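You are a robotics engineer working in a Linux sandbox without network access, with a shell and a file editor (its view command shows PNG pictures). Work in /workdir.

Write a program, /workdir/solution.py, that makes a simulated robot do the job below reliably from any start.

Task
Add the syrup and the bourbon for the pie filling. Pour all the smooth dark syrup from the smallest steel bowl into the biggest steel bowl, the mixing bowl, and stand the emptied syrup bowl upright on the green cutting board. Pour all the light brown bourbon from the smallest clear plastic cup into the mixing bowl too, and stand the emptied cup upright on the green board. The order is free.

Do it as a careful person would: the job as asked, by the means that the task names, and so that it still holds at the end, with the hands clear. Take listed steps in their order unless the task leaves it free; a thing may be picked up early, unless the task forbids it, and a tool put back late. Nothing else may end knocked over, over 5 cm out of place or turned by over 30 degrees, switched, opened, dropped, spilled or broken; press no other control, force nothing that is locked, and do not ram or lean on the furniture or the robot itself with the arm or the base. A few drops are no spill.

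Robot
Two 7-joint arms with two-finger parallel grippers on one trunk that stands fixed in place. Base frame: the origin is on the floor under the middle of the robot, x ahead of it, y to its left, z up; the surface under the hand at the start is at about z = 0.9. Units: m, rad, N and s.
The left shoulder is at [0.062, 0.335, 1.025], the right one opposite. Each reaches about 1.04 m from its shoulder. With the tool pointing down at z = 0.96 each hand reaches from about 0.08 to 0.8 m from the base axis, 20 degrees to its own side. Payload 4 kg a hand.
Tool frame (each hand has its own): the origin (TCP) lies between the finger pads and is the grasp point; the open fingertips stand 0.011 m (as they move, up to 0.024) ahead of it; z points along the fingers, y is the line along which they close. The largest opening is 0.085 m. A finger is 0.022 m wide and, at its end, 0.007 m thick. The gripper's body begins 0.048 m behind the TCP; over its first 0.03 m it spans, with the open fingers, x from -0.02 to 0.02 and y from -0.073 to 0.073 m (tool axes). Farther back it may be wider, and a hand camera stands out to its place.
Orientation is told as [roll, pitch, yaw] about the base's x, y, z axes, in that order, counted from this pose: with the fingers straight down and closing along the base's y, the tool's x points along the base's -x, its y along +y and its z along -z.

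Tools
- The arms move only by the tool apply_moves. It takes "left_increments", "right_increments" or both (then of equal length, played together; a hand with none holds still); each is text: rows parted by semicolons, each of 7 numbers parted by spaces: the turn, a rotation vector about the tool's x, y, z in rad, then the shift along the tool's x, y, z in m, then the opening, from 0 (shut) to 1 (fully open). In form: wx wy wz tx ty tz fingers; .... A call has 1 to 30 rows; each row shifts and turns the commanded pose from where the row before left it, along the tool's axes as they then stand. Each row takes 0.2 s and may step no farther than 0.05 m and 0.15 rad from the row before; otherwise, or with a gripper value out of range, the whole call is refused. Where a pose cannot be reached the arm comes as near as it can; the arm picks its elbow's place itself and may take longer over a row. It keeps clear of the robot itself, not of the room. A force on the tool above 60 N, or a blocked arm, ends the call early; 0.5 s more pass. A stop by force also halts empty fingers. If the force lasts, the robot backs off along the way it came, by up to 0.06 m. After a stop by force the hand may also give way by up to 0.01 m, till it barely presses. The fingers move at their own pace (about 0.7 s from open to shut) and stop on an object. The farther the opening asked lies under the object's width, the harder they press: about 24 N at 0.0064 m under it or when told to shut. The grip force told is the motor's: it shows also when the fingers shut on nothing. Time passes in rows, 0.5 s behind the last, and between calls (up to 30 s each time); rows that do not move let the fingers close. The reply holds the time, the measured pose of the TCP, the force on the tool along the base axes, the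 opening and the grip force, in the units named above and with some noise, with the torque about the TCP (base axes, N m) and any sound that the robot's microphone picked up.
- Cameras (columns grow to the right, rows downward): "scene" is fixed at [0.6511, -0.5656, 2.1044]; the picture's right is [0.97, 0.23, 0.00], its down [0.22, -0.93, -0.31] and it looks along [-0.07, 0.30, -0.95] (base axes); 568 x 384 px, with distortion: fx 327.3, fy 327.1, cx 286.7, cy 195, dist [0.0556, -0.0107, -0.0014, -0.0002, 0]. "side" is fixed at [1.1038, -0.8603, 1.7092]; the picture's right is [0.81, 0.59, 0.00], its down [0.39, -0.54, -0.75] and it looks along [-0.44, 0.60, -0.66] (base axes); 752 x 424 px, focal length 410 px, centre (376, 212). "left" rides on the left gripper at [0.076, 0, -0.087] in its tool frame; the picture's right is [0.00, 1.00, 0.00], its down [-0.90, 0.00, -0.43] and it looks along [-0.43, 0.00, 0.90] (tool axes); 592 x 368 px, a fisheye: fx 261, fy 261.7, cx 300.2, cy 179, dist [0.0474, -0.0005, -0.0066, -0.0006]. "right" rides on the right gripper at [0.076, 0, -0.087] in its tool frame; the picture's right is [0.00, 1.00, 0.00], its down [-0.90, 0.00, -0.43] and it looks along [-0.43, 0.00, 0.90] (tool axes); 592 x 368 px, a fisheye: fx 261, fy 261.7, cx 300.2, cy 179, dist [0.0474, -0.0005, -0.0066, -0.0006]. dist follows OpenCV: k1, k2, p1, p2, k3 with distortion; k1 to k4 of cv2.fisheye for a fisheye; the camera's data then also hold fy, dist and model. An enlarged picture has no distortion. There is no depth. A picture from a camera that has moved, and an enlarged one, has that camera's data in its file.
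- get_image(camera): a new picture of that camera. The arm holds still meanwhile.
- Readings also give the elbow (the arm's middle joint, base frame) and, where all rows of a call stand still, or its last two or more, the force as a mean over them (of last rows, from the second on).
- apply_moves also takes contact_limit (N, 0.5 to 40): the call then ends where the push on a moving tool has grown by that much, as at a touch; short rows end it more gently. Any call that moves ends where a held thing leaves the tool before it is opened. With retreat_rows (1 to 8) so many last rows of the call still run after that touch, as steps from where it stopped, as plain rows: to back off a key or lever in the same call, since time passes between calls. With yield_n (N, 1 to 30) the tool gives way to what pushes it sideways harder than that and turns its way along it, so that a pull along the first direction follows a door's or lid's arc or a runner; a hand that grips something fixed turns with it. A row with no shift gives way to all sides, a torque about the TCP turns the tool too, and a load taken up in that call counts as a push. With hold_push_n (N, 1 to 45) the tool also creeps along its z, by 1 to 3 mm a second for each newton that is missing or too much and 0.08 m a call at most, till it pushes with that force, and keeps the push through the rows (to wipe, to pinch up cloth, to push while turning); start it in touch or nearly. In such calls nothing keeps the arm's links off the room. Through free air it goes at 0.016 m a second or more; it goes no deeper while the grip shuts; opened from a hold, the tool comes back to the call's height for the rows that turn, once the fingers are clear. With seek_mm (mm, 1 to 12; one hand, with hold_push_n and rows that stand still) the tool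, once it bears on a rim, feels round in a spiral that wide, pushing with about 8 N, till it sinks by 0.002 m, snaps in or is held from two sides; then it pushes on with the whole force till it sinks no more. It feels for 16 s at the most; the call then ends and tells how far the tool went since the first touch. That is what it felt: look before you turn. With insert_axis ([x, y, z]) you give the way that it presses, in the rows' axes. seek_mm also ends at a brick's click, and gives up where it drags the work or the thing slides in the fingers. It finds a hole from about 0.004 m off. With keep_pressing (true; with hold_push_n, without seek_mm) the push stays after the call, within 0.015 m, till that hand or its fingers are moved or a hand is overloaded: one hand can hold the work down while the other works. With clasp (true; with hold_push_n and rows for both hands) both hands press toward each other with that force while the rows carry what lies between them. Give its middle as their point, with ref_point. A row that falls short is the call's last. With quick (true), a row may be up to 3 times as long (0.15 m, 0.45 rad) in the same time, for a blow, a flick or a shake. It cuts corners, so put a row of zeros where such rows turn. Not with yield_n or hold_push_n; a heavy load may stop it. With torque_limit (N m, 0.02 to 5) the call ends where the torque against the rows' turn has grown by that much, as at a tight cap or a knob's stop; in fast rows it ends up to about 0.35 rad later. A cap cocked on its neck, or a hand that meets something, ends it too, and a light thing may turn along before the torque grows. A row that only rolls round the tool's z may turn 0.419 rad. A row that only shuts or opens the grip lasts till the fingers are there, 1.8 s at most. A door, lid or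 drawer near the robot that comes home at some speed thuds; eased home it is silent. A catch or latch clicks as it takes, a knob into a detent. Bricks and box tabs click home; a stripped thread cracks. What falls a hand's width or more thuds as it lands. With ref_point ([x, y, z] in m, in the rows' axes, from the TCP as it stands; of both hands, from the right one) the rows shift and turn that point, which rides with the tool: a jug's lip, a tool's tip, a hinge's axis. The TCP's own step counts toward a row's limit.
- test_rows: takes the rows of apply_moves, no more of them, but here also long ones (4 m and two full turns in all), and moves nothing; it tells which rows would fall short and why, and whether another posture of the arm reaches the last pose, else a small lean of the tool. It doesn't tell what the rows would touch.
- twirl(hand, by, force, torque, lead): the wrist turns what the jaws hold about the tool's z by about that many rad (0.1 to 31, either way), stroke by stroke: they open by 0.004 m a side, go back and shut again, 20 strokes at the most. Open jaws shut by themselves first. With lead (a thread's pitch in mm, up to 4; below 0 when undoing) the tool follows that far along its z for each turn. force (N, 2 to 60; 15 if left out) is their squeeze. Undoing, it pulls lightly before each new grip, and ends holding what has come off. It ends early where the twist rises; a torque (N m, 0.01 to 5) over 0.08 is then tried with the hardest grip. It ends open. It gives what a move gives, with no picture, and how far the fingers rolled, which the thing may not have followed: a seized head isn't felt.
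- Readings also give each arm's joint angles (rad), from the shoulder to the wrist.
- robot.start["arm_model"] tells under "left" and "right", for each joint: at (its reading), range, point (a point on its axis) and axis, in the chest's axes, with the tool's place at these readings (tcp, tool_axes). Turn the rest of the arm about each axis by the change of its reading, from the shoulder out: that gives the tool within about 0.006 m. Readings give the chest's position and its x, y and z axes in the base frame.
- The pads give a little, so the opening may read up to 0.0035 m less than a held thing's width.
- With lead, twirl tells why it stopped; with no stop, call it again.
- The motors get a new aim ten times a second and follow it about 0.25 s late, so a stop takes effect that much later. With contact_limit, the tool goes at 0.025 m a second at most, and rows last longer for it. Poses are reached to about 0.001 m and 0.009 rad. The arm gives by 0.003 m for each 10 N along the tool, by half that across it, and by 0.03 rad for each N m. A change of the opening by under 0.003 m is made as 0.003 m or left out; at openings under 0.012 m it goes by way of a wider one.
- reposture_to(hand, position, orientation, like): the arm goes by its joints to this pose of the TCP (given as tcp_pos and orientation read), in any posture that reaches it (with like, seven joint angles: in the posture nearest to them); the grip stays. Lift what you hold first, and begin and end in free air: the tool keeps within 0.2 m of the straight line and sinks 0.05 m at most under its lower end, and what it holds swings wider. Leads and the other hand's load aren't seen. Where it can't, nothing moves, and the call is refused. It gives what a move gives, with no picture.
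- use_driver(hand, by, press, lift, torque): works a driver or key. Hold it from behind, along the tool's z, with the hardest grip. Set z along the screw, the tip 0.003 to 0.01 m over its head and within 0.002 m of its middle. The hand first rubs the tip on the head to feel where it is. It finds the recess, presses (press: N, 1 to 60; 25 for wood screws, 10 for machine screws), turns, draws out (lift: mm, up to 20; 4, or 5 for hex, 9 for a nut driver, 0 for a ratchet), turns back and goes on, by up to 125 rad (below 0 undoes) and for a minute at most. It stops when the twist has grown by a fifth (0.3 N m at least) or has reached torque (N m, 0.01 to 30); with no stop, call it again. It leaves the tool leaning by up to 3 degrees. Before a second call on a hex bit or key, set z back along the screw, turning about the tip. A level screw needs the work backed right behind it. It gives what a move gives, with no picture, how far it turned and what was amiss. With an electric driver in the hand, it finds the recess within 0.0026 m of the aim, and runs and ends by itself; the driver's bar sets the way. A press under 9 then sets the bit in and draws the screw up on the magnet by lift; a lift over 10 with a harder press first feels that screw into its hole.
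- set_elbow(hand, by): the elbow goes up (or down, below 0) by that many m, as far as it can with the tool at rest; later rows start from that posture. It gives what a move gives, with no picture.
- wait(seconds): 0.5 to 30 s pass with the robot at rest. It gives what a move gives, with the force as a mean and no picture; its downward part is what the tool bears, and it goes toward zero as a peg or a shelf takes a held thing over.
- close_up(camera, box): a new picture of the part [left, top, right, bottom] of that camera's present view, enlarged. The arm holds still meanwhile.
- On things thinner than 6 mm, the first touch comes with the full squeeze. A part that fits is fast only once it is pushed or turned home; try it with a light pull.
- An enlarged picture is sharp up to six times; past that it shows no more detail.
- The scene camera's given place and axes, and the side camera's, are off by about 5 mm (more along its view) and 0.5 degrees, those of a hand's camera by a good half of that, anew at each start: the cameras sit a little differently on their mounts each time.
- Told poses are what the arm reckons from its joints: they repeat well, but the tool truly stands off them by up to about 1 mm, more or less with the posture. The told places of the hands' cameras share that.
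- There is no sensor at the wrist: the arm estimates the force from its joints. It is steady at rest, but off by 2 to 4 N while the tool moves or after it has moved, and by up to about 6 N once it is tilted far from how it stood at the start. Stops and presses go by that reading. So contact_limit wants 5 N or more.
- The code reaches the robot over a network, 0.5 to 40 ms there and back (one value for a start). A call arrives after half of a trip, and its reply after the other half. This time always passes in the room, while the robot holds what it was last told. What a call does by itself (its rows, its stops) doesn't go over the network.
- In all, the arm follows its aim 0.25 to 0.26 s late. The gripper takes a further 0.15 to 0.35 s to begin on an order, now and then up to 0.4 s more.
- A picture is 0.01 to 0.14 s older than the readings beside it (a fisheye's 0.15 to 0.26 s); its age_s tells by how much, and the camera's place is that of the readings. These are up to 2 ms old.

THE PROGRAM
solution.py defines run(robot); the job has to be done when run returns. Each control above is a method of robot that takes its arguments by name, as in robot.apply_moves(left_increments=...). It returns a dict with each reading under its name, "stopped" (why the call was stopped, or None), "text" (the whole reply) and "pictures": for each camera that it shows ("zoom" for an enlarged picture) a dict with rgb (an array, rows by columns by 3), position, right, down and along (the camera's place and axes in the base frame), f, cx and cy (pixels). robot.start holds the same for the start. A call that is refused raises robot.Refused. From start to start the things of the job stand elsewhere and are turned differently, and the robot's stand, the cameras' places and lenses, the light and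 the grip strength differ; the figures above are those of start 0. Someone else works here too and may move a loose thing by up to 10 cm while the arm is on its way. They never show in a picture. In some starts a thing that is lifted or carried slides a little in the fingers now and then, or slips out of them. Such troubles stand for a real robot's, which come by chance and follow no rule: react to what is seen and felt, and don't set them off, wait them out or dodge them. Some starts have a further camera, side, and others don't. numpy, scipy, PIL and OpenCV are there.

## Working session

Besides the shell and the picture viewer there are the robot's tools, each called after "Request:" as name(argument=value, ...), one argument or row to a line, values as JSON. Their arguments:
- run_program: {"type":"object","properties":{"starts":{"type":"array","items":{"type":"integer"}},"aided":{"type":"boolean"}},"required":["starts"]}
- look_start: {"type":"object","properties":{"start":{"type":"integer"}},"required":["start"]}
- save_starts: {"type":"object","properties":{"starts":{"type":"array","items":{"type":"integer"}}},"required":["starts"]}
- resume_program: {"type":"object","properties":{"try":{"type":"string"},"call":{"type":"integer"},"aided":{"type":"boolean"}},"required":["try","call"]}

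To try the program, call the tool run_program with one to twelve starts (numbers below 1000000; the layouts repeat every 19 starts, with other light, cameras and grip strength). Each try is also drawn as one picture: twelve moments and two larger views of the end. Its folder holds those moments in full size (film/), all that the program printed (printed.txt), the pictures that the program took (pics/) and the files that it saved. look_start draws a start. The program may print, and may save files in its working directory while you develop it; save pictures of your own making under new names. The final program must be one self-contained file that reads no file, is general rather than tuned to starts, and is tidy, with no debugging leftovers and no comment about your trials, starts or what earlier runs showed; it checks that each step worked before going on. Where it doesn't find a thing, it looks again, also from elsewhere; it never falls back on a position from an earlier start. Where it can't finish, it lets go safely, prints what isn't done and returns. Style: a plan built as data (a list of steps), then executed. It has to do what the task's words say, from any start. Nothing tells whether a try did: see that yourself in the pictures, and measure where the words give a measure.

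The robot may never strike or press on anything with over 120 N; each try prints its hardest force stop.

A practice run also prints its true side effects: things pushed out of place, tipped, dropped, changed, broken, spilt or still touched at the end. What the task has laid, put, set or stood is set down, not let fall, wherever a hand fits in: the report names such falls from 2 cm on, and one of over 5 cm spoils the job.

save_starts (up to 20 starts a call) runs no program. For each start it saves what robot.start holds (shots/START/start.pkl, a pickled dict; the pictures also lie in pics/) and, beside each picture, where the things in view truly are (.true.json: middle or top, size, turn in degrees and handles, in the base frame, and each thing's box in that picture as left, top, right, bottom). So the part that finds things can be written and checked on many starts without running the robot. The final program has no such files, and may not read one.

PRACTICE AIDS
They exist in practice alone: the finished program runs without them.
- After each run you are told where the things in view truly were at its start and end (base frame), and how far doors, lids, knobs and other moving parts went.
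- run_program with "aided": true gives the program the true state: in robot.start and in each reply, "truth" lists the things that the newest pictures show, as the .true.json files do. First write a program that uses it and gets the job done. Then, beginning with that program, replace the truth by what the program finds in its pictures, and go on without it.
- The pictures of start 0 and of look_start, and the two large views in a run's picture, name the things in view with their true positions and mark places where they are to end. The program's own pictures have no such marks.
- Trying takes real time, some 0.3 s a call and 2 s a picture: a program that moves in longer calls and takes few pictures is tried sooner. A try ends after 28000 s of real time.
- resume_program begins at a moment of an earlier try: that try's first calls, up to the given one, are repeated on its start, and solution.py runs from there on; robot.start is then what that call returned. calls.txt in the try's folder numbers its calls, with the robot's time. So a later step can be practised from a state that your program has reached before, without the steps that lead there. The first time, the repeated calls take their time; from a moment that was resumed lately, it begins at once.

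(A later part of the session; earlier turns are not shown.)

View /tmp/ends.png

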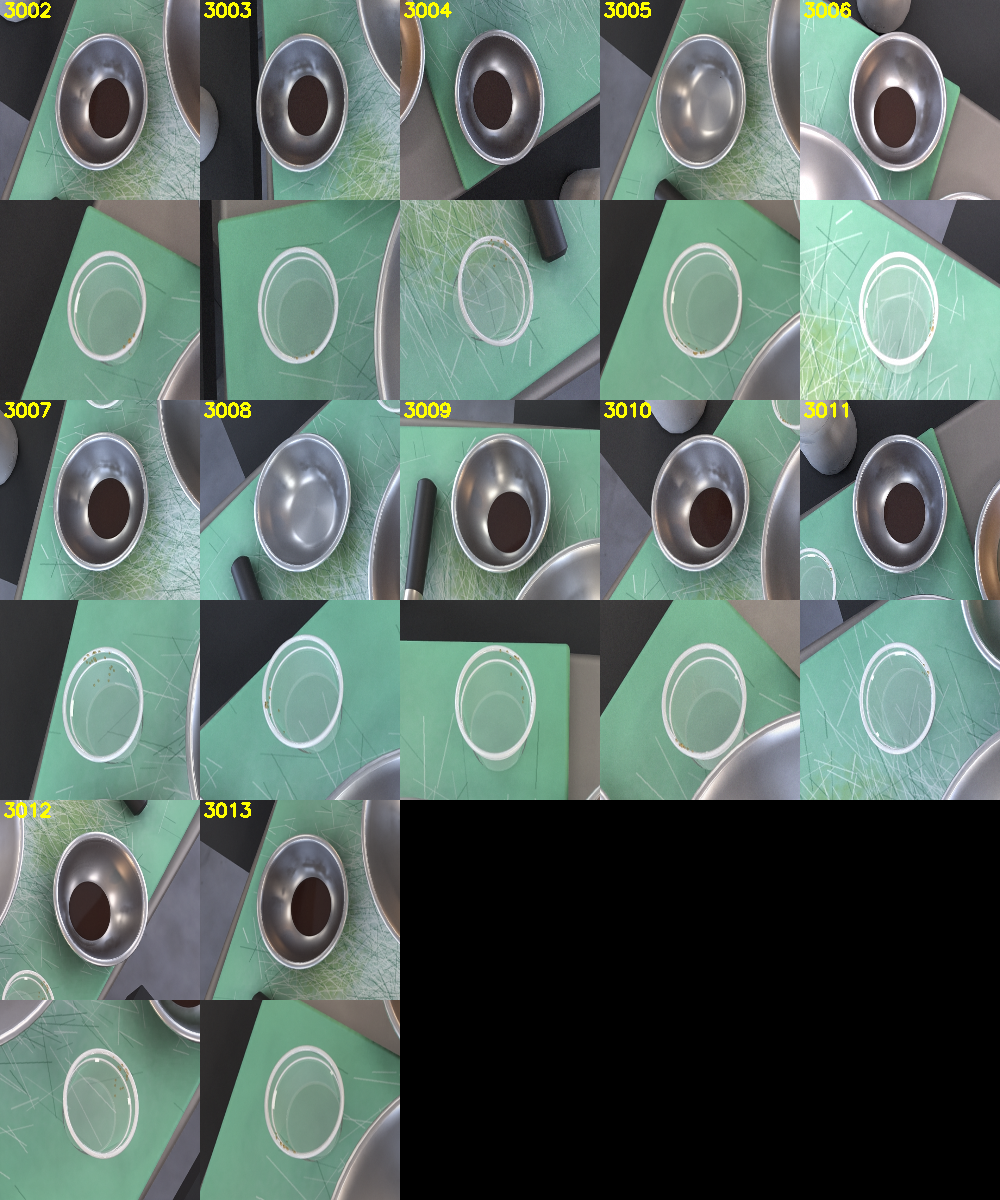

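```bash
cd /workdir && sed -n 420,900p solution.py
```

```text
    grain = blurred(grain, 0.004 / flat.cell)
    worn = np.percentile(grain[board], 60)
    covered = ((light < np.median(light[plain]) - 0.7) | (green < np.median(green[plain]) - 0.34)
               | (grain > max(2.2 * worn, 0.02)))
    return opened(covered & board, 0.003, flat.cell)


def brown_share(picture, vessel, frame):
    """The share of the vessel's mouth in which a brown liquid shows."""
    flat = Flat(picture, frame, vessel.rim, vessel.rim / 30)
    mouth = np.linalg.norm(flat.points - frame[:3, 3], axis=-1) < vessel.rim - 2 * vessel.bead
    red, green, blue = np.moveaxis(flat.rgb, -1, 0)
    return float(np.mean((flat.seen & (red > 1.2 * green + 2) & (red > 1.2 * blue + 2))[mouth]))


# ---------------------------------------------------------------- the arm's model

TOOL_LENGTH = 0.31          # from the wrist's bend to the TCP
EASY_REACH = 0.68           # from the shoulder to the wrist, with the elbow still well bent
FAR_REACH = 0.71            # the same, for short moves next to a standing vessel
TOOL_DOWN = np.diag([-1.0, 1.0, -1.0])


class Arm:
    """Kinematics for many joint vectors at once."""

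    def __init__(self, start, hand):
        model, chest = start["arm_model"][hand], np.array(start["chest position"])
        self.hand, self.at = hand, np.array(model["at"])
        self.low, self.high = np.array(model["range"]).T
        self.points = np.array(model["point"]) + chest
        self.axes = np.array(model["axis"]) / np.linalg.norm(model["axis"], axis=1)[:, None]
        self.spin = np.cross(np.eye(3), self.axes[:, None])
        self.shoulder = self.points[1]
        axes = Rotation.from_matrix(np.array(model["tool_axes"]).T).as_matrix()
        self.tool = pose(axes, np.array(model["tcp"]) + chest)
        self.full_reach = 0.98 * self.stretch(np.linspace(self.low, self.high, 100)).max()

    def chain(self, joints):
        """The tool's pose, and a point on each joint's axis and that axis."""
        rotation, offset = np.broadcast_to(np.eye(3), joints.shape[:-1] + (3, 3)), 0.0
        points, axes = [], []
        for i, spin in enumerate(self.spin):
            angle = (joints[..., i] - self.at[i])[..., None, None]
            points.append(rotation @ self.points[i] + offset)
            axes.append(rotation @ self.axes[i])
            bend = np.eye(3) + np.sin(angle) * spin + (1 - np.cos(angle)) * spin @ spin
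            rotation = rotation @ bend
            offset = points[-1] - rotation @ self.points[i]
        return pose(rotation, offset) @ self.tool, np.stack(points, -2), np.stack(axes, -2)

    def approach(self, joints, goal, rounds, free=np.ones(7)):
        """Joints that reach the goal with the least change, as the arm itself picks them."""
        for done in range(rounds + 1):
            tool, points, axes = self.chain(joints)
            swing = turn_vector(goal[:, :3, :3] @ np.swapaxes(tool[:, :3, :3], 1, 2))
            error = np.c_[goal[:, :3, 3] - tool[:, :3, 3], 0.3 * swing]
            if done == rounds:
                return joints, np.linalg.norm(error, axis=1)
            rates = np.concatenate([np.cross(axes, tool[:, None, :3, 3] - points), 0.3 * axes], 2)
            rates *= free[:, None]
            square = np.swapaxes(rates, 1, 2) @ rates + 5e-5 * np.eye(6)
            step = (rates @ np.linalg.solve(square, error[..., None]))[..., 0]
            step *= 0.4 / np.maximum(np.abs(step).max(axis=1, keepdims=True), 0.4)
            joints = np.clip(joints + step, self.low, self.high)

    def follow(self, joints, paths):
        """The joints along each path, and by how much they miss it."""
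        joints, states = np.broadcast_to(joints, (len(paths), 7)), []
        for goal in np.swapaxes(paths, 0, 1):
            states.append(self.approach(joints, goal, 3))
            joints = states[-1][0]
        return [np.stack(part, axis=1) for part in zip(*states)]

    def posture(self, goals):
        """For each goal, joints with the elbow up, and by how much they miss it."""
        wrist = backed(goals, TOOL_LENGTH)[:, :3, 3] - self.shoulder
        seed = np.tile([0, 0.5, 0, 1.4, 0, 0.4, -0.7], (len(goals), 1))
        seed[:, 0] = np.arctan2(wrist[:, 1], wrist[:, 0]) * self.axes[0, 2]
        joints, _ = self.approach(seed, goals, 15, free=np.array([1, 1, 0.3, 1, 0.5, 1, 1]))
        return self.approach(joints, goals, 4)

    def held_high(self, heading):
        """Joints that hold the hand well over everything on the table."""
        return np.array([heading * self.axes[0, 2], 0.05, 0, 1.35, 0, 1.3, -0.7])

    def stretch(self, joints):
        """The distance from the shoulder to the wrist."""
        return np.linalg.norm(self.chain(joints)[1][..., 5, :] - self.shoulder, axis=-1)

    def drawn_in(self, tools, reach=EASY_REACH):
        """The poses, shifted level toward the shoulder as far as this reach needs."""
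        wrist = backed(tools, TOOL_LENGTH)[..., :3, 3] - self.shoulder
        level = wrist * [1, 1, 0]
        allowed = np.sqrt(np.maximum(reach ** 2 - wrist[..., 2:] ** 2, 0.01))
        excess = np.maximum(1 - allowed / np.linalg.norm(level, axis=-1, keepdims=True), 0)
        return shifted(tools, -level * excess)

    def links(self, joints):
        """Middles of balls along the arm from the elbow to the wrist, and along the upper arm."""
        points = self.chain(joints)[1]
        shares = np.linspace(0, 1, 5)[:, None]
        return [points[..., a, None, :] * (1 - shares) + points[..., b, None, :] * shares
                for a, b in ((3, 5), (1, 3))]

    def heading_to(self, point):
        return np.arctan2(point[..., 1] - self.shoulder[1], point[..., 0] - self.shoulder[0])


def hand_balls(opening):
    """The hand as balls in the tool's axes: x, y, z and radius. The fingertips come first."""
    pad = 0.0425 * opening + 0.004
    knuckle = 0.034 + 0.02 * opening
    pairs = [(0, pad, 0.01, 0.011), (0, pad + 0.002, -0.012, 0.013),
             (0, pad + 0.008, -0.035, 0.018), (0, knuckle + 0.008, -0.04, 0.014),
             (0, knuckle, -0.06, 0.021), (0, 0.048, -0.085, 0.021), (0.055, 0.025, -0.153, 0.027)]
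    middle = [(0, 0, -0.1, 0.04), (0, 0, -0.14, 0.042), (-0.038, 0, -0.102, 0.023),
              (0.08, 0, -0.098, 0.021), (0, 0, -0.19, 0.042), (0, 0, -0.25, 0.046)]
    return np.array([(x, side * y, z, r) for x, y, z, r in pairs for side in (-1, 1)] + middle)


# ---------------------------------------------------------------- choosing a way

LINK_RADIUS = 0.055
MAST = np.array([-0.05, 0.0])       # where the robot's trunk rises between its arms
UNFIT = 500.0               # a way that costs this much can't be taken
FULL_TILT = np.radians(112)
CARRY_Z = BOARD_Z + MIXING_BOWL.height + 0.035      # of a carried vessel's foot
HOVER_Z = 1.17
LOOK_BACK = 0.085           # how far from its grip the hand takes its closest look


class Obstacles:
    """What stands on the table: for each of a few heights, the distances to things so high."""

    CORNER, CELL, SHAPE = np.array([-0.3, -1.0]), 0.004, (420, 500)

    def __init__(self):
        self.masks, self.maps = {}, {}

    def cells(self, points):
        cells = np.rint((points[..., :2] - self.CORNER) / self.CELL).astype(int)
        return tuple(np.moveaxis(np.clip(cells, 0, np.array(self.SHAPE) - 1), -1, 0))

    @classmethod
    def grid(cls):
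        return np.moveaxis(np.indices(cls.SHAPE), 0, -1) * cls.CELL + cls.CORNER

    def add_points(self, points, top):
        self.masks.setdefault(top, np.ones(self.SHAPE, np.uint8))[self.cells(points)] = 0
        self.maps.pop(top, None)

    def add_disc(self, middle, radius, top):
        grid = self.grid()
        self.add_points(grid[apart(grid, middle) < radius], top)

    def distance(self, points):
        """From each point to the nearest thing."""
        nearest = np.full(points.shape[:-1], 1.0)
        cells = self.cells(points)
        for top, mask in self.masks.items():
            if top not in self.maps:
                self.maps[top] = cv2.distanceTransform(mask, cv2.DIST_L2, 5) * self.CELL
            above = np.maximum(points[..., 2] - top, 0)
            nearest = np.minimum(nearest, np.hypot(self.maps[top][cells], above))
        return nearest


def shortfall(value, wanted, unit):
    return (np.maximum(wanted - value, 0) / unit) ** 2


@dataclass
class Way:
    """One choice of how to do a step: its cost, its poses and the joints at its two ends."""
    cost: float
    stops: list
    first_joints: np.ndarray
    last_joints: np.ndarray


class Planner:
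    """Weighs ways for one arm among the obstacles and the other arm."""

    def __init__(self, arm, obstacles, other_arm):
        self.arm, self.obstacles, self.other_arm = arm, obstacles, other_arm

    def weigh(self, joints, paths, vessel, held=None, floor=TABLE_Z, reserve=0.004):
        """The cost of each path from these joints, and the joints at its end.

        A path is fit only with a reserve of room and reach, for aiming it anew on the way.
        """
        arm = self.arm
        states, miss = arm.follow(joints, paths)
        balls = hand_balls(vessel.opening)
        hand = carried(paths, balls[:, :3])
        forearm = arm.links(states)[0]
        room = (self.obstacles.distance(hand) - balls[:, 3]).min(axis=(1, 2))
        if held is not None:
            load = carried(paths @ held, vessel.outline)
            room = np.minimum(room, self.obstacles.distance(load).min(axis=(1, 2)))
        room = np.minimum(room, (hand[..., 4:, 2] - balls[4:, 3] - floor).min(axis=(1, 2)) + 0.012)
        arm_room = np.minimum(self.obstacles.distance(forearm), forearm[..., 2] - TABLE_Z - 0.05)
        arm_room = arm_room.min(axis=(1, 2)) - LINK_RADIUS
        body = np.concatenate([hand[:, :, -6:], forearm], axis=2)[..., None, :]
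        between_arms = np.linalg.norm(body - self.other_arm, axis=-1).min(axis=(1, 2, 3))
        to_mast = apart(body, MAST).min(axis=(1, 2, 3))
        joint_room = np.minimum(states - arm.low, arm.high - states).min(axis=1)
        spare_reach = arm.full_reach - arm.stretch(states).max(axis=1)
        # The arm is singular with joint 2 straight and joint 3 square, and likewise with 6 and 5.
        from_singular = np.hypot(np.sin(states[..., [1, 5]]), np.cos(states[..., [2, 4]]))
        travel = np.abs(np.diff(states, axis=1)).sum(axis=(1, 2))
        cost = (shortfall(room, 0.035, 0.01) + shortfall(room, 0.01, 0.002)
                + shortfall(arm_room, 0.06, 0.02) + shortfall(between_arms, 0.2, 0.03)
                + shortfall(joint_room, 0.4, 0.15).sum(axis=1) + shortfall(spare_reach, 0.03, 0.008)
                + shortfall(from_singular.min(axis=(1, 2)), 0.45, 0.12)
                + shortfall(to_mast, 0.16, 0.025) + 0.1 * travel)
        spare = np.min([room + 0.001, spare_reach, arm_room - 0.006, between_arms - 0.125,
                        to_mast - 0.085, 0.1 * joint_room.min(axis=1)], axis=0)
        unfit = (miss.max(axis=1) > 0.002) | (spare < reserve)
        return cost + UNFIT * unfit, states[:, -1]

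    def allows(self, joints, stops, vessel, held=None):
        """Whether the way through these poses is still fit to be taken."""
        return self.weigh(joints, through(*stops)[None], vessel, held, reserve=0.0)[0][0] < UNFIT

    def raised(self, tools, rise, reach=EASY_REACH):
        return self.arm.drawn_in(shifted(tools, np.maximum(rise, 0)[..., None] * Z), reach)

    def lift_stops(self, vessel, held, tools):
        """Clear of where the vessel stands, and at carrying height."""
        rise = CARRY_Z + vessel.height - (tools @ held)[..., 2, 3]
        return [self.raised(tools, np.minimum(rise, 0.04), FAR_REACH), self.raised(tools, rise)]

    def back_stops(self, tools):
        """Drawn back from a standing vessel far enough to see it whole, and hovering over it."""
        away = backed(tools, LOOK_BACK + 0.04)
        return [self.arm.drawn_in(backed(tools, LOOK_BACK), FAR_REACH),
                self.raised(away, HOVER_Z - away[..., 2, 3])]

    def pick(self, vessel, grip, middle):
        """The best way in. Its stops: hovering, looking, gripping, lifted, at carrying height."""
        headings = self.arm.heading_to(middle) + np.radians(np.arange(-80, 81, 8))
        yaws = headings - np.arctan2(grip.tool[1, 2], grip.tool[0, 2])
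        grasps = pose(turn_about(Z, yaws), middle) @ grip.tool
        held = np.linalg.inv(grip.tool)
        stops = [*self.back_stops(grasps)[::-1], grasps, *self.lift_stops(vessel, held, grasps)]
        first, miss = self.arm.posture(stops[0])
        floor = middle[2] - vessel.height
        going, joints = self.weigh(first, through(*stops[:3], steps=4), vessel, floor=floor)
        lifting, last = self.weigh(joints, through(*stops[2:], steps=4), vessel, held, floor)
        cost = (going + lifting) / 2 + UNFIT * (miss > 0.002) + grip.cost
        cost += UNFIT * (np.maximum(going, lifting) >= UNFIT)
        cost += 0.5 * (headings - headings.mean()) ** 2
        best = cost.argmin()
        return Way(cost[best], [stop[best] for stop in stops], first[best], last[best])

    @staticmethod
    def pouring(vessel, held, mixing, lip, way, tilts):
        """Tool poses that tilt the vessel toward the bearing way, its lip over the mixing bowl."""
        lip, way = np.asarray(lip)[..., None], np.asarray(way)[..., None]
        tipping = turn_about(Z, way) @ turn_about(Y, tilts)
        frames = pose(tipping @ turn_about(Z, -lip), -vessel.rim * tipping[..., 0])
        tools = frames @ np.linalg.inv(held)
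        balls = hand_balls(vessel.opening)[:-2]
        lowest = np.minimum((carried(tools, balls[:, :3])[..., 2] - balls[:, 3]).min(axis=-1),
                            carried(frames, vessel.outline)[..., 2].min(axis=-1))
        margin = np.interp(tilts, [0, 0.6], [0.035, 0.022])
        target = mixing - 0.015 * turn_about(Z, way)[..., 0]
        return shifted(tools, target + (margin - lowest)[..., None] * Z)

    def pour(self, vessel, grip, held, joints, tool, mixing):
        """The best way to pour. Its stops: the pose over the mixing bowl, lip and bearing."""
        lips, ways = np.array(list(product(grip.lips, np.radians(np.arange(0, 360, 12))))).T
        tilting = self.pouring(vessel, held, mixing, lips, ways, np.linspace(0, FULL_TILT, 13))
        wrists = backed(tilting, TOOL_LENGTH)[..., :3, 3]
        reach = np.linalg.norm(wrists - self.arm.shoulder, axis=-1).max(axis=1)
        fit = np.argsort(reach)[:max(10, np.sum(reach < 0.73))]
        lips, ways, tilting = lips[fit], ways[fit], tilting[fit]
        paths = np.concatenate([through(tool, tilting[:, 0], steps=14), tilting], axis=1)
        cost, _ = self.weigh(joints, paths, vessel, held)
        best = cost.argmin()
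        back = np.concatenate([paths[best], tilting[best, ::-1]])
        last = self.arm.follow(joints, back[None])[0][0, -1]
        return Way(cost[best], [tilting[best, 0], lips[best], ways[best]], joints, last)

    def stand(self, vessel, held, joints, tool, spots):
        """The best way to one of the spots. Its stops: at carrying height, nearly down and down."""
        forward = np.linalg.inv(held)[:3, 2]
        spot, aside = np.array(list(product(range(len(spots)), np.arange(-105, 106, 15)))).T
        x, y, room = spots[spot].T
        middles = np.c_[x, y, np.full(len(x), BOARD_Z + vessel.height)]
        yaws = self.arm.heading_to(middles) + np.radians(aside) - np.arctan2(forward[1], forward[0])
        downs = pose(turn_about(Z, yaws), middles) @ np.linalg.inv(held)
        stops = [*self.lift_stops(vessel, held, downs)[::-1], downs]
        paths = np.concatenate([through(tool, stops[0], steps=12), through(*stops, steps=3)], 1)
        going, landed = self.weigh(joints, paths, vessel, held, BOARD_Z)
        leaving, last = self.weigh(landed, through(downs, *self.back_stops(downs), steps=3), vessel,
                                   floor=BOARD_Z)
        cost = (going + leaving) / 2 + UNFIT * (np.maximum(going, leaving) >= UNFIT)
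        cost += shortfall(room, 0.035, 0.01)
        best = cost.argmin()
        return Way(cost[best], [stop[best] for stop in stops], joints, last[best])


# ---------------------------------------------------------------- the robot's hands and cameras

SURE_FINGERS = 0.4          # the least score of the fingers' outline in their own hand's picture


class Body:
    """Moves the hands to poses in the base frame, and takes pictures."""

    def __init__(self, robot):
        self.robot, self.state = robot, robot.start
        self.arms = {hand: Arm(robot.start, hand) for hand in HANDS}
        self.opening = dict.fromkeys(HANDS, 1.0)
        self.cameras = dict(robot.start["pictures"])
        self.mounts = {hand: np.linalg.inv(self.tool(hand)) @ self.camera_pose(self.cameras[hand])
                       for hand in HANDS}
        self.errors = defaultdict(lambda: np.zeros(3))      # of the cameras' told places
        for hand in HANDS:
            picture = dict(self.cameras[hand], open=open_view(self.cameras[hand], np.zeros((0, 4))))
            score, shift = finger_offset(picture, self.tool(hand))
            if score > SURE_FINGERS:
                self.errors[hand] = shift
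        self.loads = {}         # hand: a ball round what it holds, in the tool's axes

    @staticmethod
    def camera_pose(picture):
        return pose(np.c_[picture["right"], picture["down"], picture["along"]], picture["position"])

    def tool(self, hand):
        angles = Rotation.from_euler("xyz", self.state[f"{hand}_orientation"])
        return pose(angles.as_matrix() @ TOOL_DOWN, self.state[f"{hand}_tcp_pos"])

    def joints(self, hand):
        return np.array(self.state[f"{hand}_joint angles"])

    def width(self, hand):
        return self.state[f"{hand}_grip_width"]

    def squeeze(self, hand):
        """The force on what is between the fingers."""
        return self.state[f"{hand}_grip_force"] if self.width(hand) > 0.002 else 0.0

    def play(self, hand, path, **options):
        """Goes through the poses, a row each. Returns why it stopped early, or None."""
        for first in range(0, len(path), 30):
            part = np.concatenate([self.tool(hand)[None], path[first:first + 30]])
            steps = np.linalg.inv(part[:-1]) @ part[1:]
            rows = np.c_[turn_vector(steps[:, :3, :3]), steps[:, :3, 3],
                         np.full(len(steps), self.opening[hand])]
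            text = ";".join(" ".join(f"{value:.6f}" for value in row) for row in rows)
            self.state = self.robot.apply_moves(**{f"{hand}_increments": text}, **options)
            if self.state["stopped"]:
                return self.state["stopped"]
            distance, angle = gap_between(self.tool(hand), part[-1])
            if distance > 0.012 or angle > 0.08:
                return "the arm fell short"
        return None

    def move(self, hand, goal, speed=0.18, **options):
        """Goes straight to the goal, easing in and out. Returns why it stopped early, or None."""
        distance, angle = gap_between(self.tool(hand), goal)
        rows = int(np.ceil(np.pi / 2 * max(distance, 0.35 * angle) / (0.2 * speed))) + 1
        return self.play(hand, blend(self.tool(hand), goal, eased(rows)), **options)

    def set_fingers(self, hand, opening):
        self.opening[hand] = opening
        self.play(hand, self.tool(hand)[None])
        self.rest(0.5)

    def rest(self, seconds):
        self.state = self.robot.wait(seconds=seconds)

    def raise_elbow(self, hand, by):
        """Returns whether it could rise at all."""
        before = self.state[f"{hand}_elbow"][2]
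        self.state = self.robot.set_elbow(hand=hand, by=by)
        return self.state[f"{hand}_elbow"][2] > before + 0.005

    def swing(self, hand, joints):
        goal = self.arms[hand].chain(joints)[0]
        angles = Rotation.from_matrix(goal[:3, :3] @ TOOL_DOWN).as_euler("xyz")
        self.state = self.robot.reposture_to(hand=hand, position=goal[:3, 3].tolist(),
                                             orientation=angles.tolist(), like=joints.tolist())
        if self.state["stopped"]:
            raise Trouble(f"the {hand} arm was stopped: {self.state['stopped']}")

    def reposture(self, hand, joints):
        """Goes to these joint angles; by way of a high posture where one swing is too wide."""
        arm = self.arms[hand]
        try:
            self.swing(hand, joints)
        except self.robot.Refused:
            ends = arm.chain(np.array([self.joints(hand), joints]))[0][:, :3, 3]
            self.swing(hand, arm.held_high(arm.heading_to(ends).mean()))
            self.swing(hand, joints)

    def park(self, hand):
        """Takes the arm out to its own side, clear of the other arm and of the cameras' view."""
        arm = self.arms[hand]
        joints = arm.held_high(np.radians(65) * np.sign(arm.shoulder[1]))
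        if np.abs(self.joints(hand) - joints).max() < 0.2:
            return
        tool = self.tool(hand)
        if tool[2, 3] < HOVER_Z - 0.02:
            high = arm.drawn_in(shifted(tool, (HOVER_Z - tool[2, 3]) * Z))
            if self.move(hand, high):
                self.raise_elbow(hand, 0.2)
                stopped = self.move(hand, high)
                if self.tool(hand)[2, 3] < HOVER_Z - 0.05:
                    raise Trouble(f"the {hand} hand can't rise: {stopped}")
        self.reposture(hand, joints)

    def balls(self, hand, whole_arm):
        """The hand as balls in the base frame; with whole_arm, its arm and its load too."""
        balls = hand_balls(self.width(hand) / 0.085)
        if not whole_arm:
            return np.c_[carried(self.tool(hand), balls[:, :3]), balls[:, 3]]
        balls = np.vstack([balls, self.loads.get(hand, balls[0])])
        links = np.vstack(self.arms[hand].links(self.joints(hand)))
        return np.vstack([np.c_[carried(self.tool(hand), balls[:, :3]), balls[:, 3] + 0.02],
                          np.c_[links, np.full(len(links), LINK_RADIUS + 0.04)]])

    def camera_error(self, camera):
        """In the base frame; that of a hand's camera turns with the hand."""
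        axes = self.tool(camera)[:3, :3] if camera in HANDS else np.eye(3)
        return axes @ self.errors[camera]

    def prepared(self, camera, picture):
        """The picture with its camera's known error taken out and the robot masked off."""
        picture = dict(picture, position=picture["position"] - self.camera_error(camera))
        balls = (self.balls(camera, whole_arm=False) if camera in HANDS
                 else np.vstack([self.balls(hand, whole_arm=True) for hand in HANDS]))
        return dict(picture, open=open_view(picture, balls))

    def picture(self, camera):
        return self.prepared(camera, self.robot.get_image(camera=camera)["pictures"][camera])

    def close_up(self, camera, points):
        """An enlarged picture of these points, or the whole view where they are out of sight."""
        view = dict(self.cameras[camera])
        if camera in HANDS:
            right, down, along, position = (self.tool(camera) @ self.mounts[camera])[:3].T
            view.update(right=right, down=down, along=along, position=position)
        points = points + self.camera_error(camera)
        pixels, size = project(view, points), view["rgb"].shape[1::-1]
        low, high = np.clip(pixels.min(axis=0), 0, size), np.clip(pixels.max(axis=0), 0, size)
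        if (high - low).min() < 12:
            return self.picture(camera)
        reply = self.robot.close_up(camera=camera, box=[int(edge) for edge in (*low, *high)])
        return self.prepared(camera, reply["pictures"]["zoom"])


# ---------------------------------------------------------------- what is where

SURE_RIM = 0.58             # the least roundness that tells a rim from other round things
LIKELY_RIM = 0.47           # the least roundness of a rim that is where it is expected
PART_OF_RIM = 0.22          # the least roundness of a mostly hidden rim that is just where it was
MOVED_AT_MOST = 0.11        # by someone else
BOARD_MARGIN = 0.03         # kept free between a vessel's foot and the board's edge


class Kitchen:
    """What the cameras have shown of the table."""

    def __init__(self, body):
        self.body = body
        self.fixed_cameras = [camera for camera in ("scene", "side") if camera in body.cameras]
        self.rims = {}          # vessel: the middle of its rim, while it stands
        self.others = []        # middle and radius of the other bowls and cups
        self.corners = None     # of the board
        self.covered = None     # the cells of the board's flat picture that something lies on
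        self.slim = self.bulky = np.zeros((0, 3))

    def rim_height(self, vessel, middle):
        on_board = self.corners is not None and inside(self.corners, middle)
        return (BOARD_Z if on_board or vessel is MIXING_BOWL else TABLE_Z) + vessel.height
```

```bash
cd /workdir && sed -n 900,1411p solution.py
```

```text
    def is_on_board(self, vessel):
        return bool(inside(self.corners, self.rims[vessel], vessel.wall[-1][0] + BOARD_MARGIN / 2))

    def measure(self, camera, vessel, guess, span):
        """Score, middle and brown share of the standing vessel, from a close look at a guess."""
        frame = pose(position=[*guess[:2], self.rim_height(vessel, guess)])
        view = carried(frame, circle(vessel.radius + span + 0.005, 0, 16))
        picture = self.body.close_up(camera, view)
        score, frame = rim_near(picture, vessel, frame, span)
        return score, frame[:3, 3], brown_share(picture, vessel, frame)

    def track(self, vessel, cameras, span):
        """Sees the vessel anew near its last place. Returns its shift and its brown share."""
        if vessel not in self.rims:
            raise Trouble(f"the {vessel.name} has been lost from sight")
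        before = self.rims[vessel]
        for camera in cameras:
            score, middle, brown = self.measure(camera, vessel, before, span)
            if score > LIKELY_RIM:
                self.rims[vessel] = middle
                return middle - before, brown
            if score > PART_OF_RIM and apart(middle, before) < 0.08 * span:
                return np.zeros(3), brown
        raise Trouble(f"the {vessel.name} is no longer where it was")

    def views(self):
        """Pictures of the table: from the fixed cameras, then from the hands held over it."""
        for camera in self.fixed_cameras:
            yield camera, self.body.picture(camera)
        for hand, aside in product(HANDS, np.radians([-35, 10])):
            arm = self.body.arms[hand]
            heading = turn_about(Z, aside * np.sign(arm.shoulder[1]))
            goal = pose(heading, arm.shoulder) @ tool_dipping(np.radians(45), [0.5, 0, 0.25])
            self.body.park(HANDS[hand == "left"])
            self.body.reposture(hand, arm.posture(goal[None])[0][0])
            yield hand, self.body.picture(hand)

    def candidates(self, picture, vessel):
        """Places in a wide picture that may be the vessel's, the likeliest first."""
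        flat = table_flat(picture, TABLE_Z + vessel.height + 0.007)
        places = [middle for _, middle in flat.rings(vessel.rim - 0.001, 0.3)]
        if vessel is MIXING_BOWL:
            return places[:2]
        taken = [(rim, thing.radius) for thing, rim in self.rims.items() if thing is not vessel]
        taken += [thing for thing in round_things(picture) if thing[1] > vessel.radius + 0.006]
        return [place for place in places
                if all(apart(place, middle) > radius for middle, radius in taken)][:4]

    def find(self, vessel, full=False):
        """Seeks the standing vessel everywhere; with full, brown liquid in it speaks for it."""
        last = [self.rims.pop(vessel)] if vessel in self.rims else []
        for camera, wide in self.views():
            found = []
            for place in last + self.candidates(wide, vessel):
                score, middle, brown = self.measure(camera, vessel, place, 0.025)
                if score > SURE_RIM:
                    found.append((score + full * min(brown, 0.2), middle))
                    if brown > 0.2 or not full:
                        break
            if found:
                self.rims[vessel] = max(found, key=lambda rim: rim[0])[1]
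                return
        raise Trouble(f"the {vessel.name} is not to be seen standing anywhere")

    def align_fixed_cameras(self):
        """Finds the fixed cameras' errors from where they and a hand see the mixing bowl."""
        guess = self.rims[MIXING_BOWL]
        hand = min(HANDS, key=lambda hand: apart(self.body.tool(hand)[:3, 3], guess))
        score, near, _ = self.measure(hand, MIXING_BOWL, guess, 0.035)
        if score < LIKELY_RIM:
            return
        self.rims[MIXING_BOWL] = near
        for camera in self.fixed_cameras:
            score, far, _ = self.measure(camera, MIXING_BOWL, near, 0.04)
            if score > LIKELY_RIM:
                self.body.errors[camera] += far - near

    def note_others(self):
        """Adds the other bowls and cups that the scene camera now shows to the known ones."""
        known = [(middle, vessel.radius) for vessel, middle in self.rims.items()]
        known += [(middle, 0.02) for middle, _ in self.others]
        known += [(arm.shoulder, 0.15) for arm in self.body.arms.values()]
        for middle, radius in round_things(self.body.picture("scene")):
            if all(apart(middle, other) > size for other, size in known):
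                self.others.append((middle, radius))

    def find_board(self):
        for camera, wide in self.views():
            corners = board_corners(table_flat(wide, BOARD_Z))
            if corners is not None:
                self.corners, self.covered = corners, None
                return self.scan_board(camera)
        raise Trouble("the green board is not to be seen")

    def scan_board(self, camera="scene"):
        """Sees what lies on the board. What the robot hides stays as last seen, else as taken."""
        middle = self.corners.mean(axis=0)
        picture = self.body.close_up(camera, middle + 1.03 * (self.corners - middle))
        half = np.abs(self.corners - middle).max(axis=0)[:2]
        flat = Flat(picture, pose(position=middle), half, 0.00125)
        board = inside(self.corners, flat.points, 0.012)
        for vessel, rim in self.rims.items():
            board &= ~hidden_by(picture, flat, vessel, rim)
        before = board if self.covered is None else self.covered
        self.covered = np.where(flat.seen, board_clutter(flat, board & flat.seen), before & board)
        whole = closed(self.covered, 0.012, flat.cell)
        self.slim, self.bulky = flat.points[whole], flat.points[opened(whole, 0.023, flat.cell)]

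    def obstacles(self, without):
        obstacles = Obstacles()
        obstacles.add_points(self.slim, BOARD_Z + 0.035)
        obstacles.add_points(self.bulky, BOARD_Z + 0.075)
        for vessel, middle in self.rims.items():
            if vessel is not without:
                obstacles.add_disc(middle, vessel.radius, middle[2] + 0.002)
        for middle, radius in self.others:
            obstacles.add_disc(middle, radius + 0.003, middle[2] + 0.002)
        return obstacles

    def spots(self, vessel):
        """Rows of x, y and spare room for the roomiest places on the board."""
        grid = Obstacles.grid()
        edge = cv2.distanceTransform(inside(self.corners, grid).astype(np.uint8), cv2.DIST_L2, 5)
        to_edge = edge * Obstacles.CELL - BOARD_MARGIN - vessel.wall[-1][0]
        to_things = self.obstacles(vessel).distance(np.dstack([grid, np.zeros(Obstacles.SHAPE)]))
        room = np.where(to_edge > 0, np.minimum(to_things - vessel.radius, to_edge + 0.02), 0)
        spots, left = [], room.copy()
        while len(spots) < 24 and left.max() > 0.005:
            cell = np.unravel_index(left.argmax(), left.shape)
            spots.append([*grid[cell], room[cell]])
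            left[apart(grid, grid[cell]) < 0.022] = 0
        if not spots:
            raise Trouble(f"there is no room for the {vessel.name} on the board")
        return np.array(spots)


# ---------------------------------------------------------------- the steps

LEAST_SQUEEZE = 6.0         # a hold that has grown looser than this is tightened
MOST_NEW_HOLDS = 2          # that are taken on one vessel because it slid
MOST_TROUBLES = 6           # with one vessel, before it is given up


@dataclass
class Hold:
    hand: str
    vessel: Vessel
    grip: Grip
    held: np.ndarray        # the vessel's frame in the tool's axes
    origin: np.ndarray      # the vessel's frame where it was taken up
    width: float            # what the fingers read when they closed
    slid: bool = False


class Cook:
    """Carries out the steps of the plan, and keeps the facts that they have brought about."""

    def __init__(self, robot):
        self.body = Body(robot)
        self.kitchen = Kitchen(self.body)
        self.facts = defaultdict(set)
        self.hold = None
        self.grips_tried, self.new_holds = Counter(), Counter()

    def planner(self, hand, vessel):
        other = HANDS[hand == "left"]
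        links = np.vstack(self.body.arms[other].links(self.body.joints(other)))
        return Planner(self.body.arms[hand], self.kitchen.obstacles(vessel), links)

    def move(self, hand, goal, **options):
        stopped = self.body.move(hand, goal, **options)
        if stopped:
            raise Trouble(f"the {hand} hand didn't get there: {stopped}")

    def clear_view(self):
        for hand in HANDS:
            self.body.park(hand)

    def track_mixing_bowl(self):
        """Returns how far it has moved since it was last seen."""
        cameras = [*self.kitchen.fixed_cameras, *HANDS]
        return np.linalg.norm(self.kitchen.track(MIXING_BOWL, cameras, MOVED_AT_MOST)[0])

    def glance_at_mixing_bowl(self):
        """The same before a move above its rim, where the arm may be hiding it."""
        with suppress(Trouble):
            self.track_mixing_bowl()

    # -- holding

    def in_fingers(self):
        return self.hold is not None and self.body.squeeze(self.hold.hand) > 1.5

    def check_hold(self):
        """Makes sure of the hold and notes a slide in the fingers. Returns the brown share."""
        hold, vessel = self.hold, self.hold.vessel
        if not self.in_fingers():
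            raise Trouble(f"the {vessel.name} has slipped out of the fingers")
        if self.body.squeeze(hold.hand) < LEAST_SQUEEZE:
            self.body.set_fingers(hold.hand, max(self.body.opening[hold.hand] - 0.036, 0))
        tool = self.body.tool(hold.hand)
        view = carried(tool @ hold.held, circle(vessel.radius + 0.02, 0, 16))
        picture = self.body.close_up(hold.hand, view)
        score, seat = seat_in_fingers(picture, vessel, tool, hold.held)
        shift, swing = gap_between(np.linalg.inv(hold.held), np.linalg.inv(seat))
        if score > SURE_RIM and (shift > 0.012 or swing > 0.21):
            hold.held, hold.slid = seat, True
        hold.slid |= hold.width - self.body.width(hold.hand) > vessel.give
        return brown_share(picture, vessel, tool @ seat)

    def check_hold_for_pouring(self):
        """The same, but a full vessel that has slid is to be stood and taken anew."""
        self.check_hold()
        vessel = self.hold.vessel
        if (self.hold.slid and "emptied" not in self.facts[vessel]
                and self.new_holds[vessel] < MOST_NEW_HOLDS):
            self.new_holds[vessel] += 1
            raise Awkward(f"the {vessel.name} has slid in the fingers")

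    def lift(self):
        """Takes the held vessel gently up to carrying height."""
        hand, vessel, held = self.hold.hand, self.hold.vessel, self.hold.held
        for stop in self.planner(hand, vessel).lift_stops(vessel, held, self.body.tool(hand)):
            self.move(hand, stop, speed=0.04)

    def set_down(self, frame):
        """Lowers the held vessel into this frame until it is felt to stand, and lets go."""
        hold, body = self.hold, self.body
        hand, vessel = hold.hand, hold.vessel
        down = frame @ np.linalg.inv(hold.held)
        near, _ = self.planner(hand, vessel).lift_stops(vessel, hold.held, down)
        self.move(hand, near, speed=0.08)
        self.check_hold()
        down = frame @ np.linalg.inv(hold.held)
        self.move(hand, shifted(down, 0.033 * Z), speed=0.05)
        for limit in (5, 8):
            body.move(hand, shifted(down, -0.01 * Z), speed=0.02, contact_limit=limit)
            height = body.tool(hand)[2, 3] - down[2, 3]
            if height < 0.007:
                break
        if height > 0.026:
            raise Trouble(f"the {vessel.name} met something before it was down")
        self.kitchen.rims[vessel] = frame[:3, 3]
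        self.facts[vessel].discard("dropped")
        self.let_go()

    def let_go(self):
        """Opens the fingers and, near the table, draws them back the way they came."""
        hand, vessel = self.hold.hand, self.hold.vessel
        self.body.set_fingers(hand, vessel.opening)
        self.hold = None
        self.body.loads.clear()
        self.facts[vessel].discard("held")
        self.draw_back(hand)

    def draw_back(self, hand):
        tool = self.body.tool(hand)
        if tool[2, 3] < BOARD_Z + MIXING_BOWL.height:
            back = self.body.arms[hand].drawn_in(backed(tool, LOOK_BACK), FAR_REACH)
            self.move(hand, back, speed=0.08)

    def put_on_board(self):
        """Stands the held vessel on a place that is still free when the hand is over it."""
        hold, body, kitchen = self.hold, self.body, self.kitchen
        hand, vessel, way = hold.hand, hold.vessel, None
        for _ in range(6):
            self.glance_at_mixing_bowl()
            kitchen.scan_board()
            planner, joints = self.planner(hand, vessel), body.joints(hand)
            if way and way.cost < UNFIT and planner.allows(joints, way.stops, vessel, hold.held):
                return self.set_down(way.stops[-1] @ hold.held)
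            way = planner.stand(vessel, hold.held, joints, body.tool(hand), kitchen.spots(vessel))
            if way.cost < UNFIT:
                self.move(hand, way.stops[0], speed=0.12)
            elif not body.raise_elbow(hand, 0.04):
                break
        raise Awkward(f"no free place on the board is in reach for the {vessel.name}")

    def carry_back(self):
        """Holds the vessel over the place where it was taken up."""
        hold = self.hold
        down = hold.origin @ np.linalg.inv(hold.held)
        _, high = self.planner(hold.hand, hold.vessel).lift_stops(hold.vessel, hold.held, down)
        self.move(hold.hand, high, speed=0.1)

    def put_aside(self):
        """Stands the held vessel on the board, or in its old place if it slid while over that."""
        hold = self.hold
        way_back = apart((self.body.tool(hold.hand) @ hold.held)[:3, 3], hold.origin[:3, 3])
        if not hold.slid or way_back > 0.15:
            with suppress(Awkward):
                return self.put_on_board()
        self.carry_back()
        self.set_down(hold.origin)

    def recover(self, take_anew):
        """After trouble: the vessel held at carrying height, or else stood and the hands clear."""
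        self.body.rest(1)
        if self.in_fingers():
            self.lift()
            if not take_anew:
                return
            self.put_aside()
        elif self.hold:
            facts = self.facts[self.hold.vessel]
            facts |= {"dropped"} if "emptied" in facts else {"dropped", "fell full"}
            print(f"The {self.hold.vessel.name} fell from the fingers.")
            self.let_go()
        else:
            for hand in HANDS:
                self.draw_back(hand)
        self.clear_view()

    # -- the plan's actions

    def look_round(self, vessel):
        self.kitchen.find(vessel)
        self.kitchen.align_fixed_cameras()
        self.clear_view()
        self.kitchen.find_board()
        self.facts[vessel].add("found")

    def survey(self, vessel):
        """Sees anew where the vessel and all that may be in its way stand."""
        kitchen = self.kitchen
        self.clear_view()
        kitchen.find(MIXING_BOWL)
        for thing in (SYRUP_BOWL, BOURBON_CUP):
            try:
                kitchen.find(thing, full="emptied" not in self.facts[thing])
            except Trouble:
                if thing is vessel:
                    raise
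        self.clear_view()
        kitchen.find_board()
        kitchen.others = []
        kitchen.note_others()

    def choose_grip(self, vessel):
        """The hand, grip and way in that serve best for picking, pouring and standing."""
        middle, mixing = self.kitchen.rims[vessel], self.kitchen.rims[MIXING_BOWL]
        planners = {hand: self.planner(hand, vessel) for hand in HANDS}
        picks = [(planners[hand].pick(vessel, grip, middle), hand, grip)
                 for hand, grip in product(HANDS, vessel.grips)]
        spots, best, least = self.kitchen.spots(vessel), None, np.inf
        for pick, hand, grip in sorted(picks, key=lambda choice: choice[0].cost):
            if pick.cost >= min(least, UNFIT):
                break
            held = np.linalg.inv(grip.tool)
            pour = planners[hand].pour(vessel, grip, held, pick.last_joints, pick.stops[-1], mixing)
            stand = planners[hand].stand(vessel, held, pour.last_joints, pour.stops[0], spots)
            cost = pick.cost + pour.cost + stand.cost + 6 * self.grips_tried[hand, grip]
            if cost < least:
                best, least = (hand, grip, pick), cost
        if best is None:
            raise Trouble(f"the {vessel.name} is out of reach")
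        self.grips_tried[best[:2]] += 1
        return best

    def approach(self, hand, vessel, way):
        """Brings the open fingers round the vessel, aiming anew at each stop. Returns the grasp."""
        body, kitchen = self.body, self.kitchen
        body.reposture(hand, way.first_joints)
        body.set_fingers(hand, vessel.opening)
        kitchen.note_others()
        stops = np.array(way.stops[1:4])
        for span in (0.035, 0.02):
            stops = shifted(stops, kitchen.track(vessel, [hand], span)[0])
            ahead = [body.tool(hand), *stops]
            if not self.planner(hand, vessel).allows(body.joints(hand), ahead, vessel):
                raise Trouble(f"the way to the {vessel.name} is no longer free")
            self.move(hand, stops[0], speed=0.15)
        self.move(hand, stops[1], contact_limit=8)
        if np.linalg.norm(kitchen.track(vessel, [hand], 0.02)[0]) > 0.012:
            raise Trouble(f"the {vessel.name} has moved")
        return stops[1]

    def pick_up(self, vessel):
        body, facts = self.body, self.facts[vessel]
        self.survey(vessel)
        if "emptied" in facts and "dropped" not in facts and self.kitchen.is_on_board(vessel):
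            facts.add("stood")
            return
        hand, grip, way = self.choose_grip(vessel)
        origin = self.approach(hand, vessel, way) @ np.linalg.inv(grip.tool)
        body.set_fingers(hand, vessel.squeeze)
        least, most = vessel.held_width
        if not least < body.width(hand) < most:
            body.set_fingers(hand, vessel.opening)
            raise Trouble(f"the fingers didn't close on the {vessel.name}")
        held = np.linalg.inv(body.tool(hand)) @ origin
        self.hold = Hold(hand, vessel, grip, held, origin, body.width(hand))
        body.loads[hand] = [*held[:3, 3], vessel.radius + 0.01]
        del self.kitchen.rims[vessel]
        facts.add("held")
        self.lift()
        self.check_hold_for_pouring()

    def carry_over(self, vessel):
        """Holds the vessel over the mixing bowl. Returns the tool's poses for any tilts."""
        hold, body, hand = self.hold, self.body, self.hold.hand
        self.glance_at_mixing_bowl()
        for _ in range(4):
            held, mixing = hold.held, self.kitchen.rims[MIXING_BOWL]
            planner = self.planner(hand, vessel)
            way = planner.pour(vessel, hold.grip, held, body.joints(hand), body.tool(hand), mixing)
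            if way.cost >= UNFIT:
                raise Awkward(f"the {vessel.name} can't be tilted over the mixing bowl from here")
            over, lip, bearing = way.stops
            self.move(hand, over, speed=0.12)
            self.check_hold_for_pouring()
            try:
                moved = self.track_mixing_bowl()
            except Trouble:         # the arm hides it
                self.carry_back()
                moved = self.track_mixing_bowl()
                self.move(hand, over, speed=0.12)
            if moved < 0.015 and hold.held is held:
                return lambda tilts: planner.pouring(vessel, held, mixing, lip, bearing, tilts)
        raise Trouble(f"the {vessel.name} doesn't come to rest over the mixing bowl")

    def pour(self, vessel):
        hold, body = self.hold, self.body
        tilted = self.carry_over(vessel)
        stopped = body.play(hold.hand, tilted(FULL_TILT * eased(50)))
        if not stopped:
            for _ in range(4):
                body.rest(4)
                if self.check_hold() < 0.05:
                    break
            self.facts[vessel].add("emptied")
        if self.in_fingers():
            tilt = min(lean_of(body.tool(hold.hand) @ hold.held), FULL_TILT)
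            stopped = body.play(hold.hand, tilted(tilt * (1 - eased(28)))) or stopped
        if stopped:
            raise Awkward(f"the tilting was stopped: {stopped}")
        self.check_hold()

    def stand(self, vessel):
        hand = self.hold.hand
        self.put_on_board()
        self.confirm(vessel, self.kitchen.track(vessel, [hand], 0.025)[1])

    def confirm(self, vessel, brown):
        """Notes the just seen vessel as stood, if it is on the board and empty."""
        if brown > vessel.film:
            self.facts[vessel].discard("emptied")
            raise Trouble(f"the {vessel.name} is not empty")
        if not self.kitchen.is_on_board(vessel):
            raise Trouble(f"the {vessel.name} is not on the board")
        self.facts[vessel].add("stood")

    def inspect(self, vessel):
        """With the hands clear, sees that the vessel still stands as it should."""
        self.facts[vessel].discard("stood")
        self.clear_view()
        self.kitchen.find_board()
        self.confirm(vessel, self.kitchen.track(vessel, self.kitchen.fixed_cameras, 0.025)[1])
        self.facts[vessel].add("inspected")


# ---------------------------------------------------------------- the plan

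@dataclass
class Step:
    words: str
    action: Callable
    vessel: Vessel
    unless: set             # the step is open until one of these facts holds for its vessel


PLAN = [
    Step("find the mixing bowl and the board", Cook.look_round, MIXING_BOWL, {"found"}),
    Step("pick up the syrup bowl", Cook.pick_up, SYRUP_BOWL, {"held", "stood"}),
    Step("pour the syrup into the mixing bowl", Cook.pour, SYRUP_BOWL, {"emptied"}),
    Step("stand the syrup bowl on the board", Cook.stand, SYRUP_BOWL, {"stood"}),
    Step("pick up the bourbon cup", Cook.pick_up, BOURBON_CUP, {"held", "stood"}),
    Step("pour the bourbon into the mixing bowl", Cook.pour, BOURBON_CUP, {"emptied"}),
    Step("stand the bourbon cup on the board", Cook.stand, BOURBON_CUP, {"stood"}),
    Step("see the empty syrup bowl on the board", Cook.inspect, SYRUP_BOWL, {"inspected"}),
    Step("see the empty bourbon cup on the board", Cook.inspect, BOURBON_CUP, {"inspected"}),
]


def run(robot):
    cook, troubles = Cook(robot), Counter()

    def open_steps():
        return [step for step in PLAN if not step.unless & cook.facts[step.vessel]]

    while troubles[MIXING_BOWL] < MOST_TROUBLES:
        step = next((step for step in open_steps() if troubles[step.vessel] < MOST_TROUBLES), None)
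        if step is None or cook.hold and cook.hold.vessel is not step.vessel:
            break
        try:
            step.action(cook, step.vessel)
            continue
        except (Trouble, robot.Refused) as trouble:
            print(f"Trouble in the step '{step.words}': {trouble}.")
            troubles[step.vessel] += 1
            take_anew = isinstance(trouble, Awkward) or troubles[step.vessel] == MOST_TROUBLES
        for _ in range(3):
            try:
                cook.recover(take_anew)
                break
            except (Trouble, robot.Refused) as trouble:
                print(f"Trouble in getting clear: {trouble}.")
    faults = [f"Not done: {step.words}." for step in open_steps()]
    faults += [f"Perhaps not all poured: the {vessel.name} fell while full and may have spilt."
               for vessel, facts in cook.facts.items() if "fell full" in facts]
    print("\n".join(faults) or "The job is done.")
```

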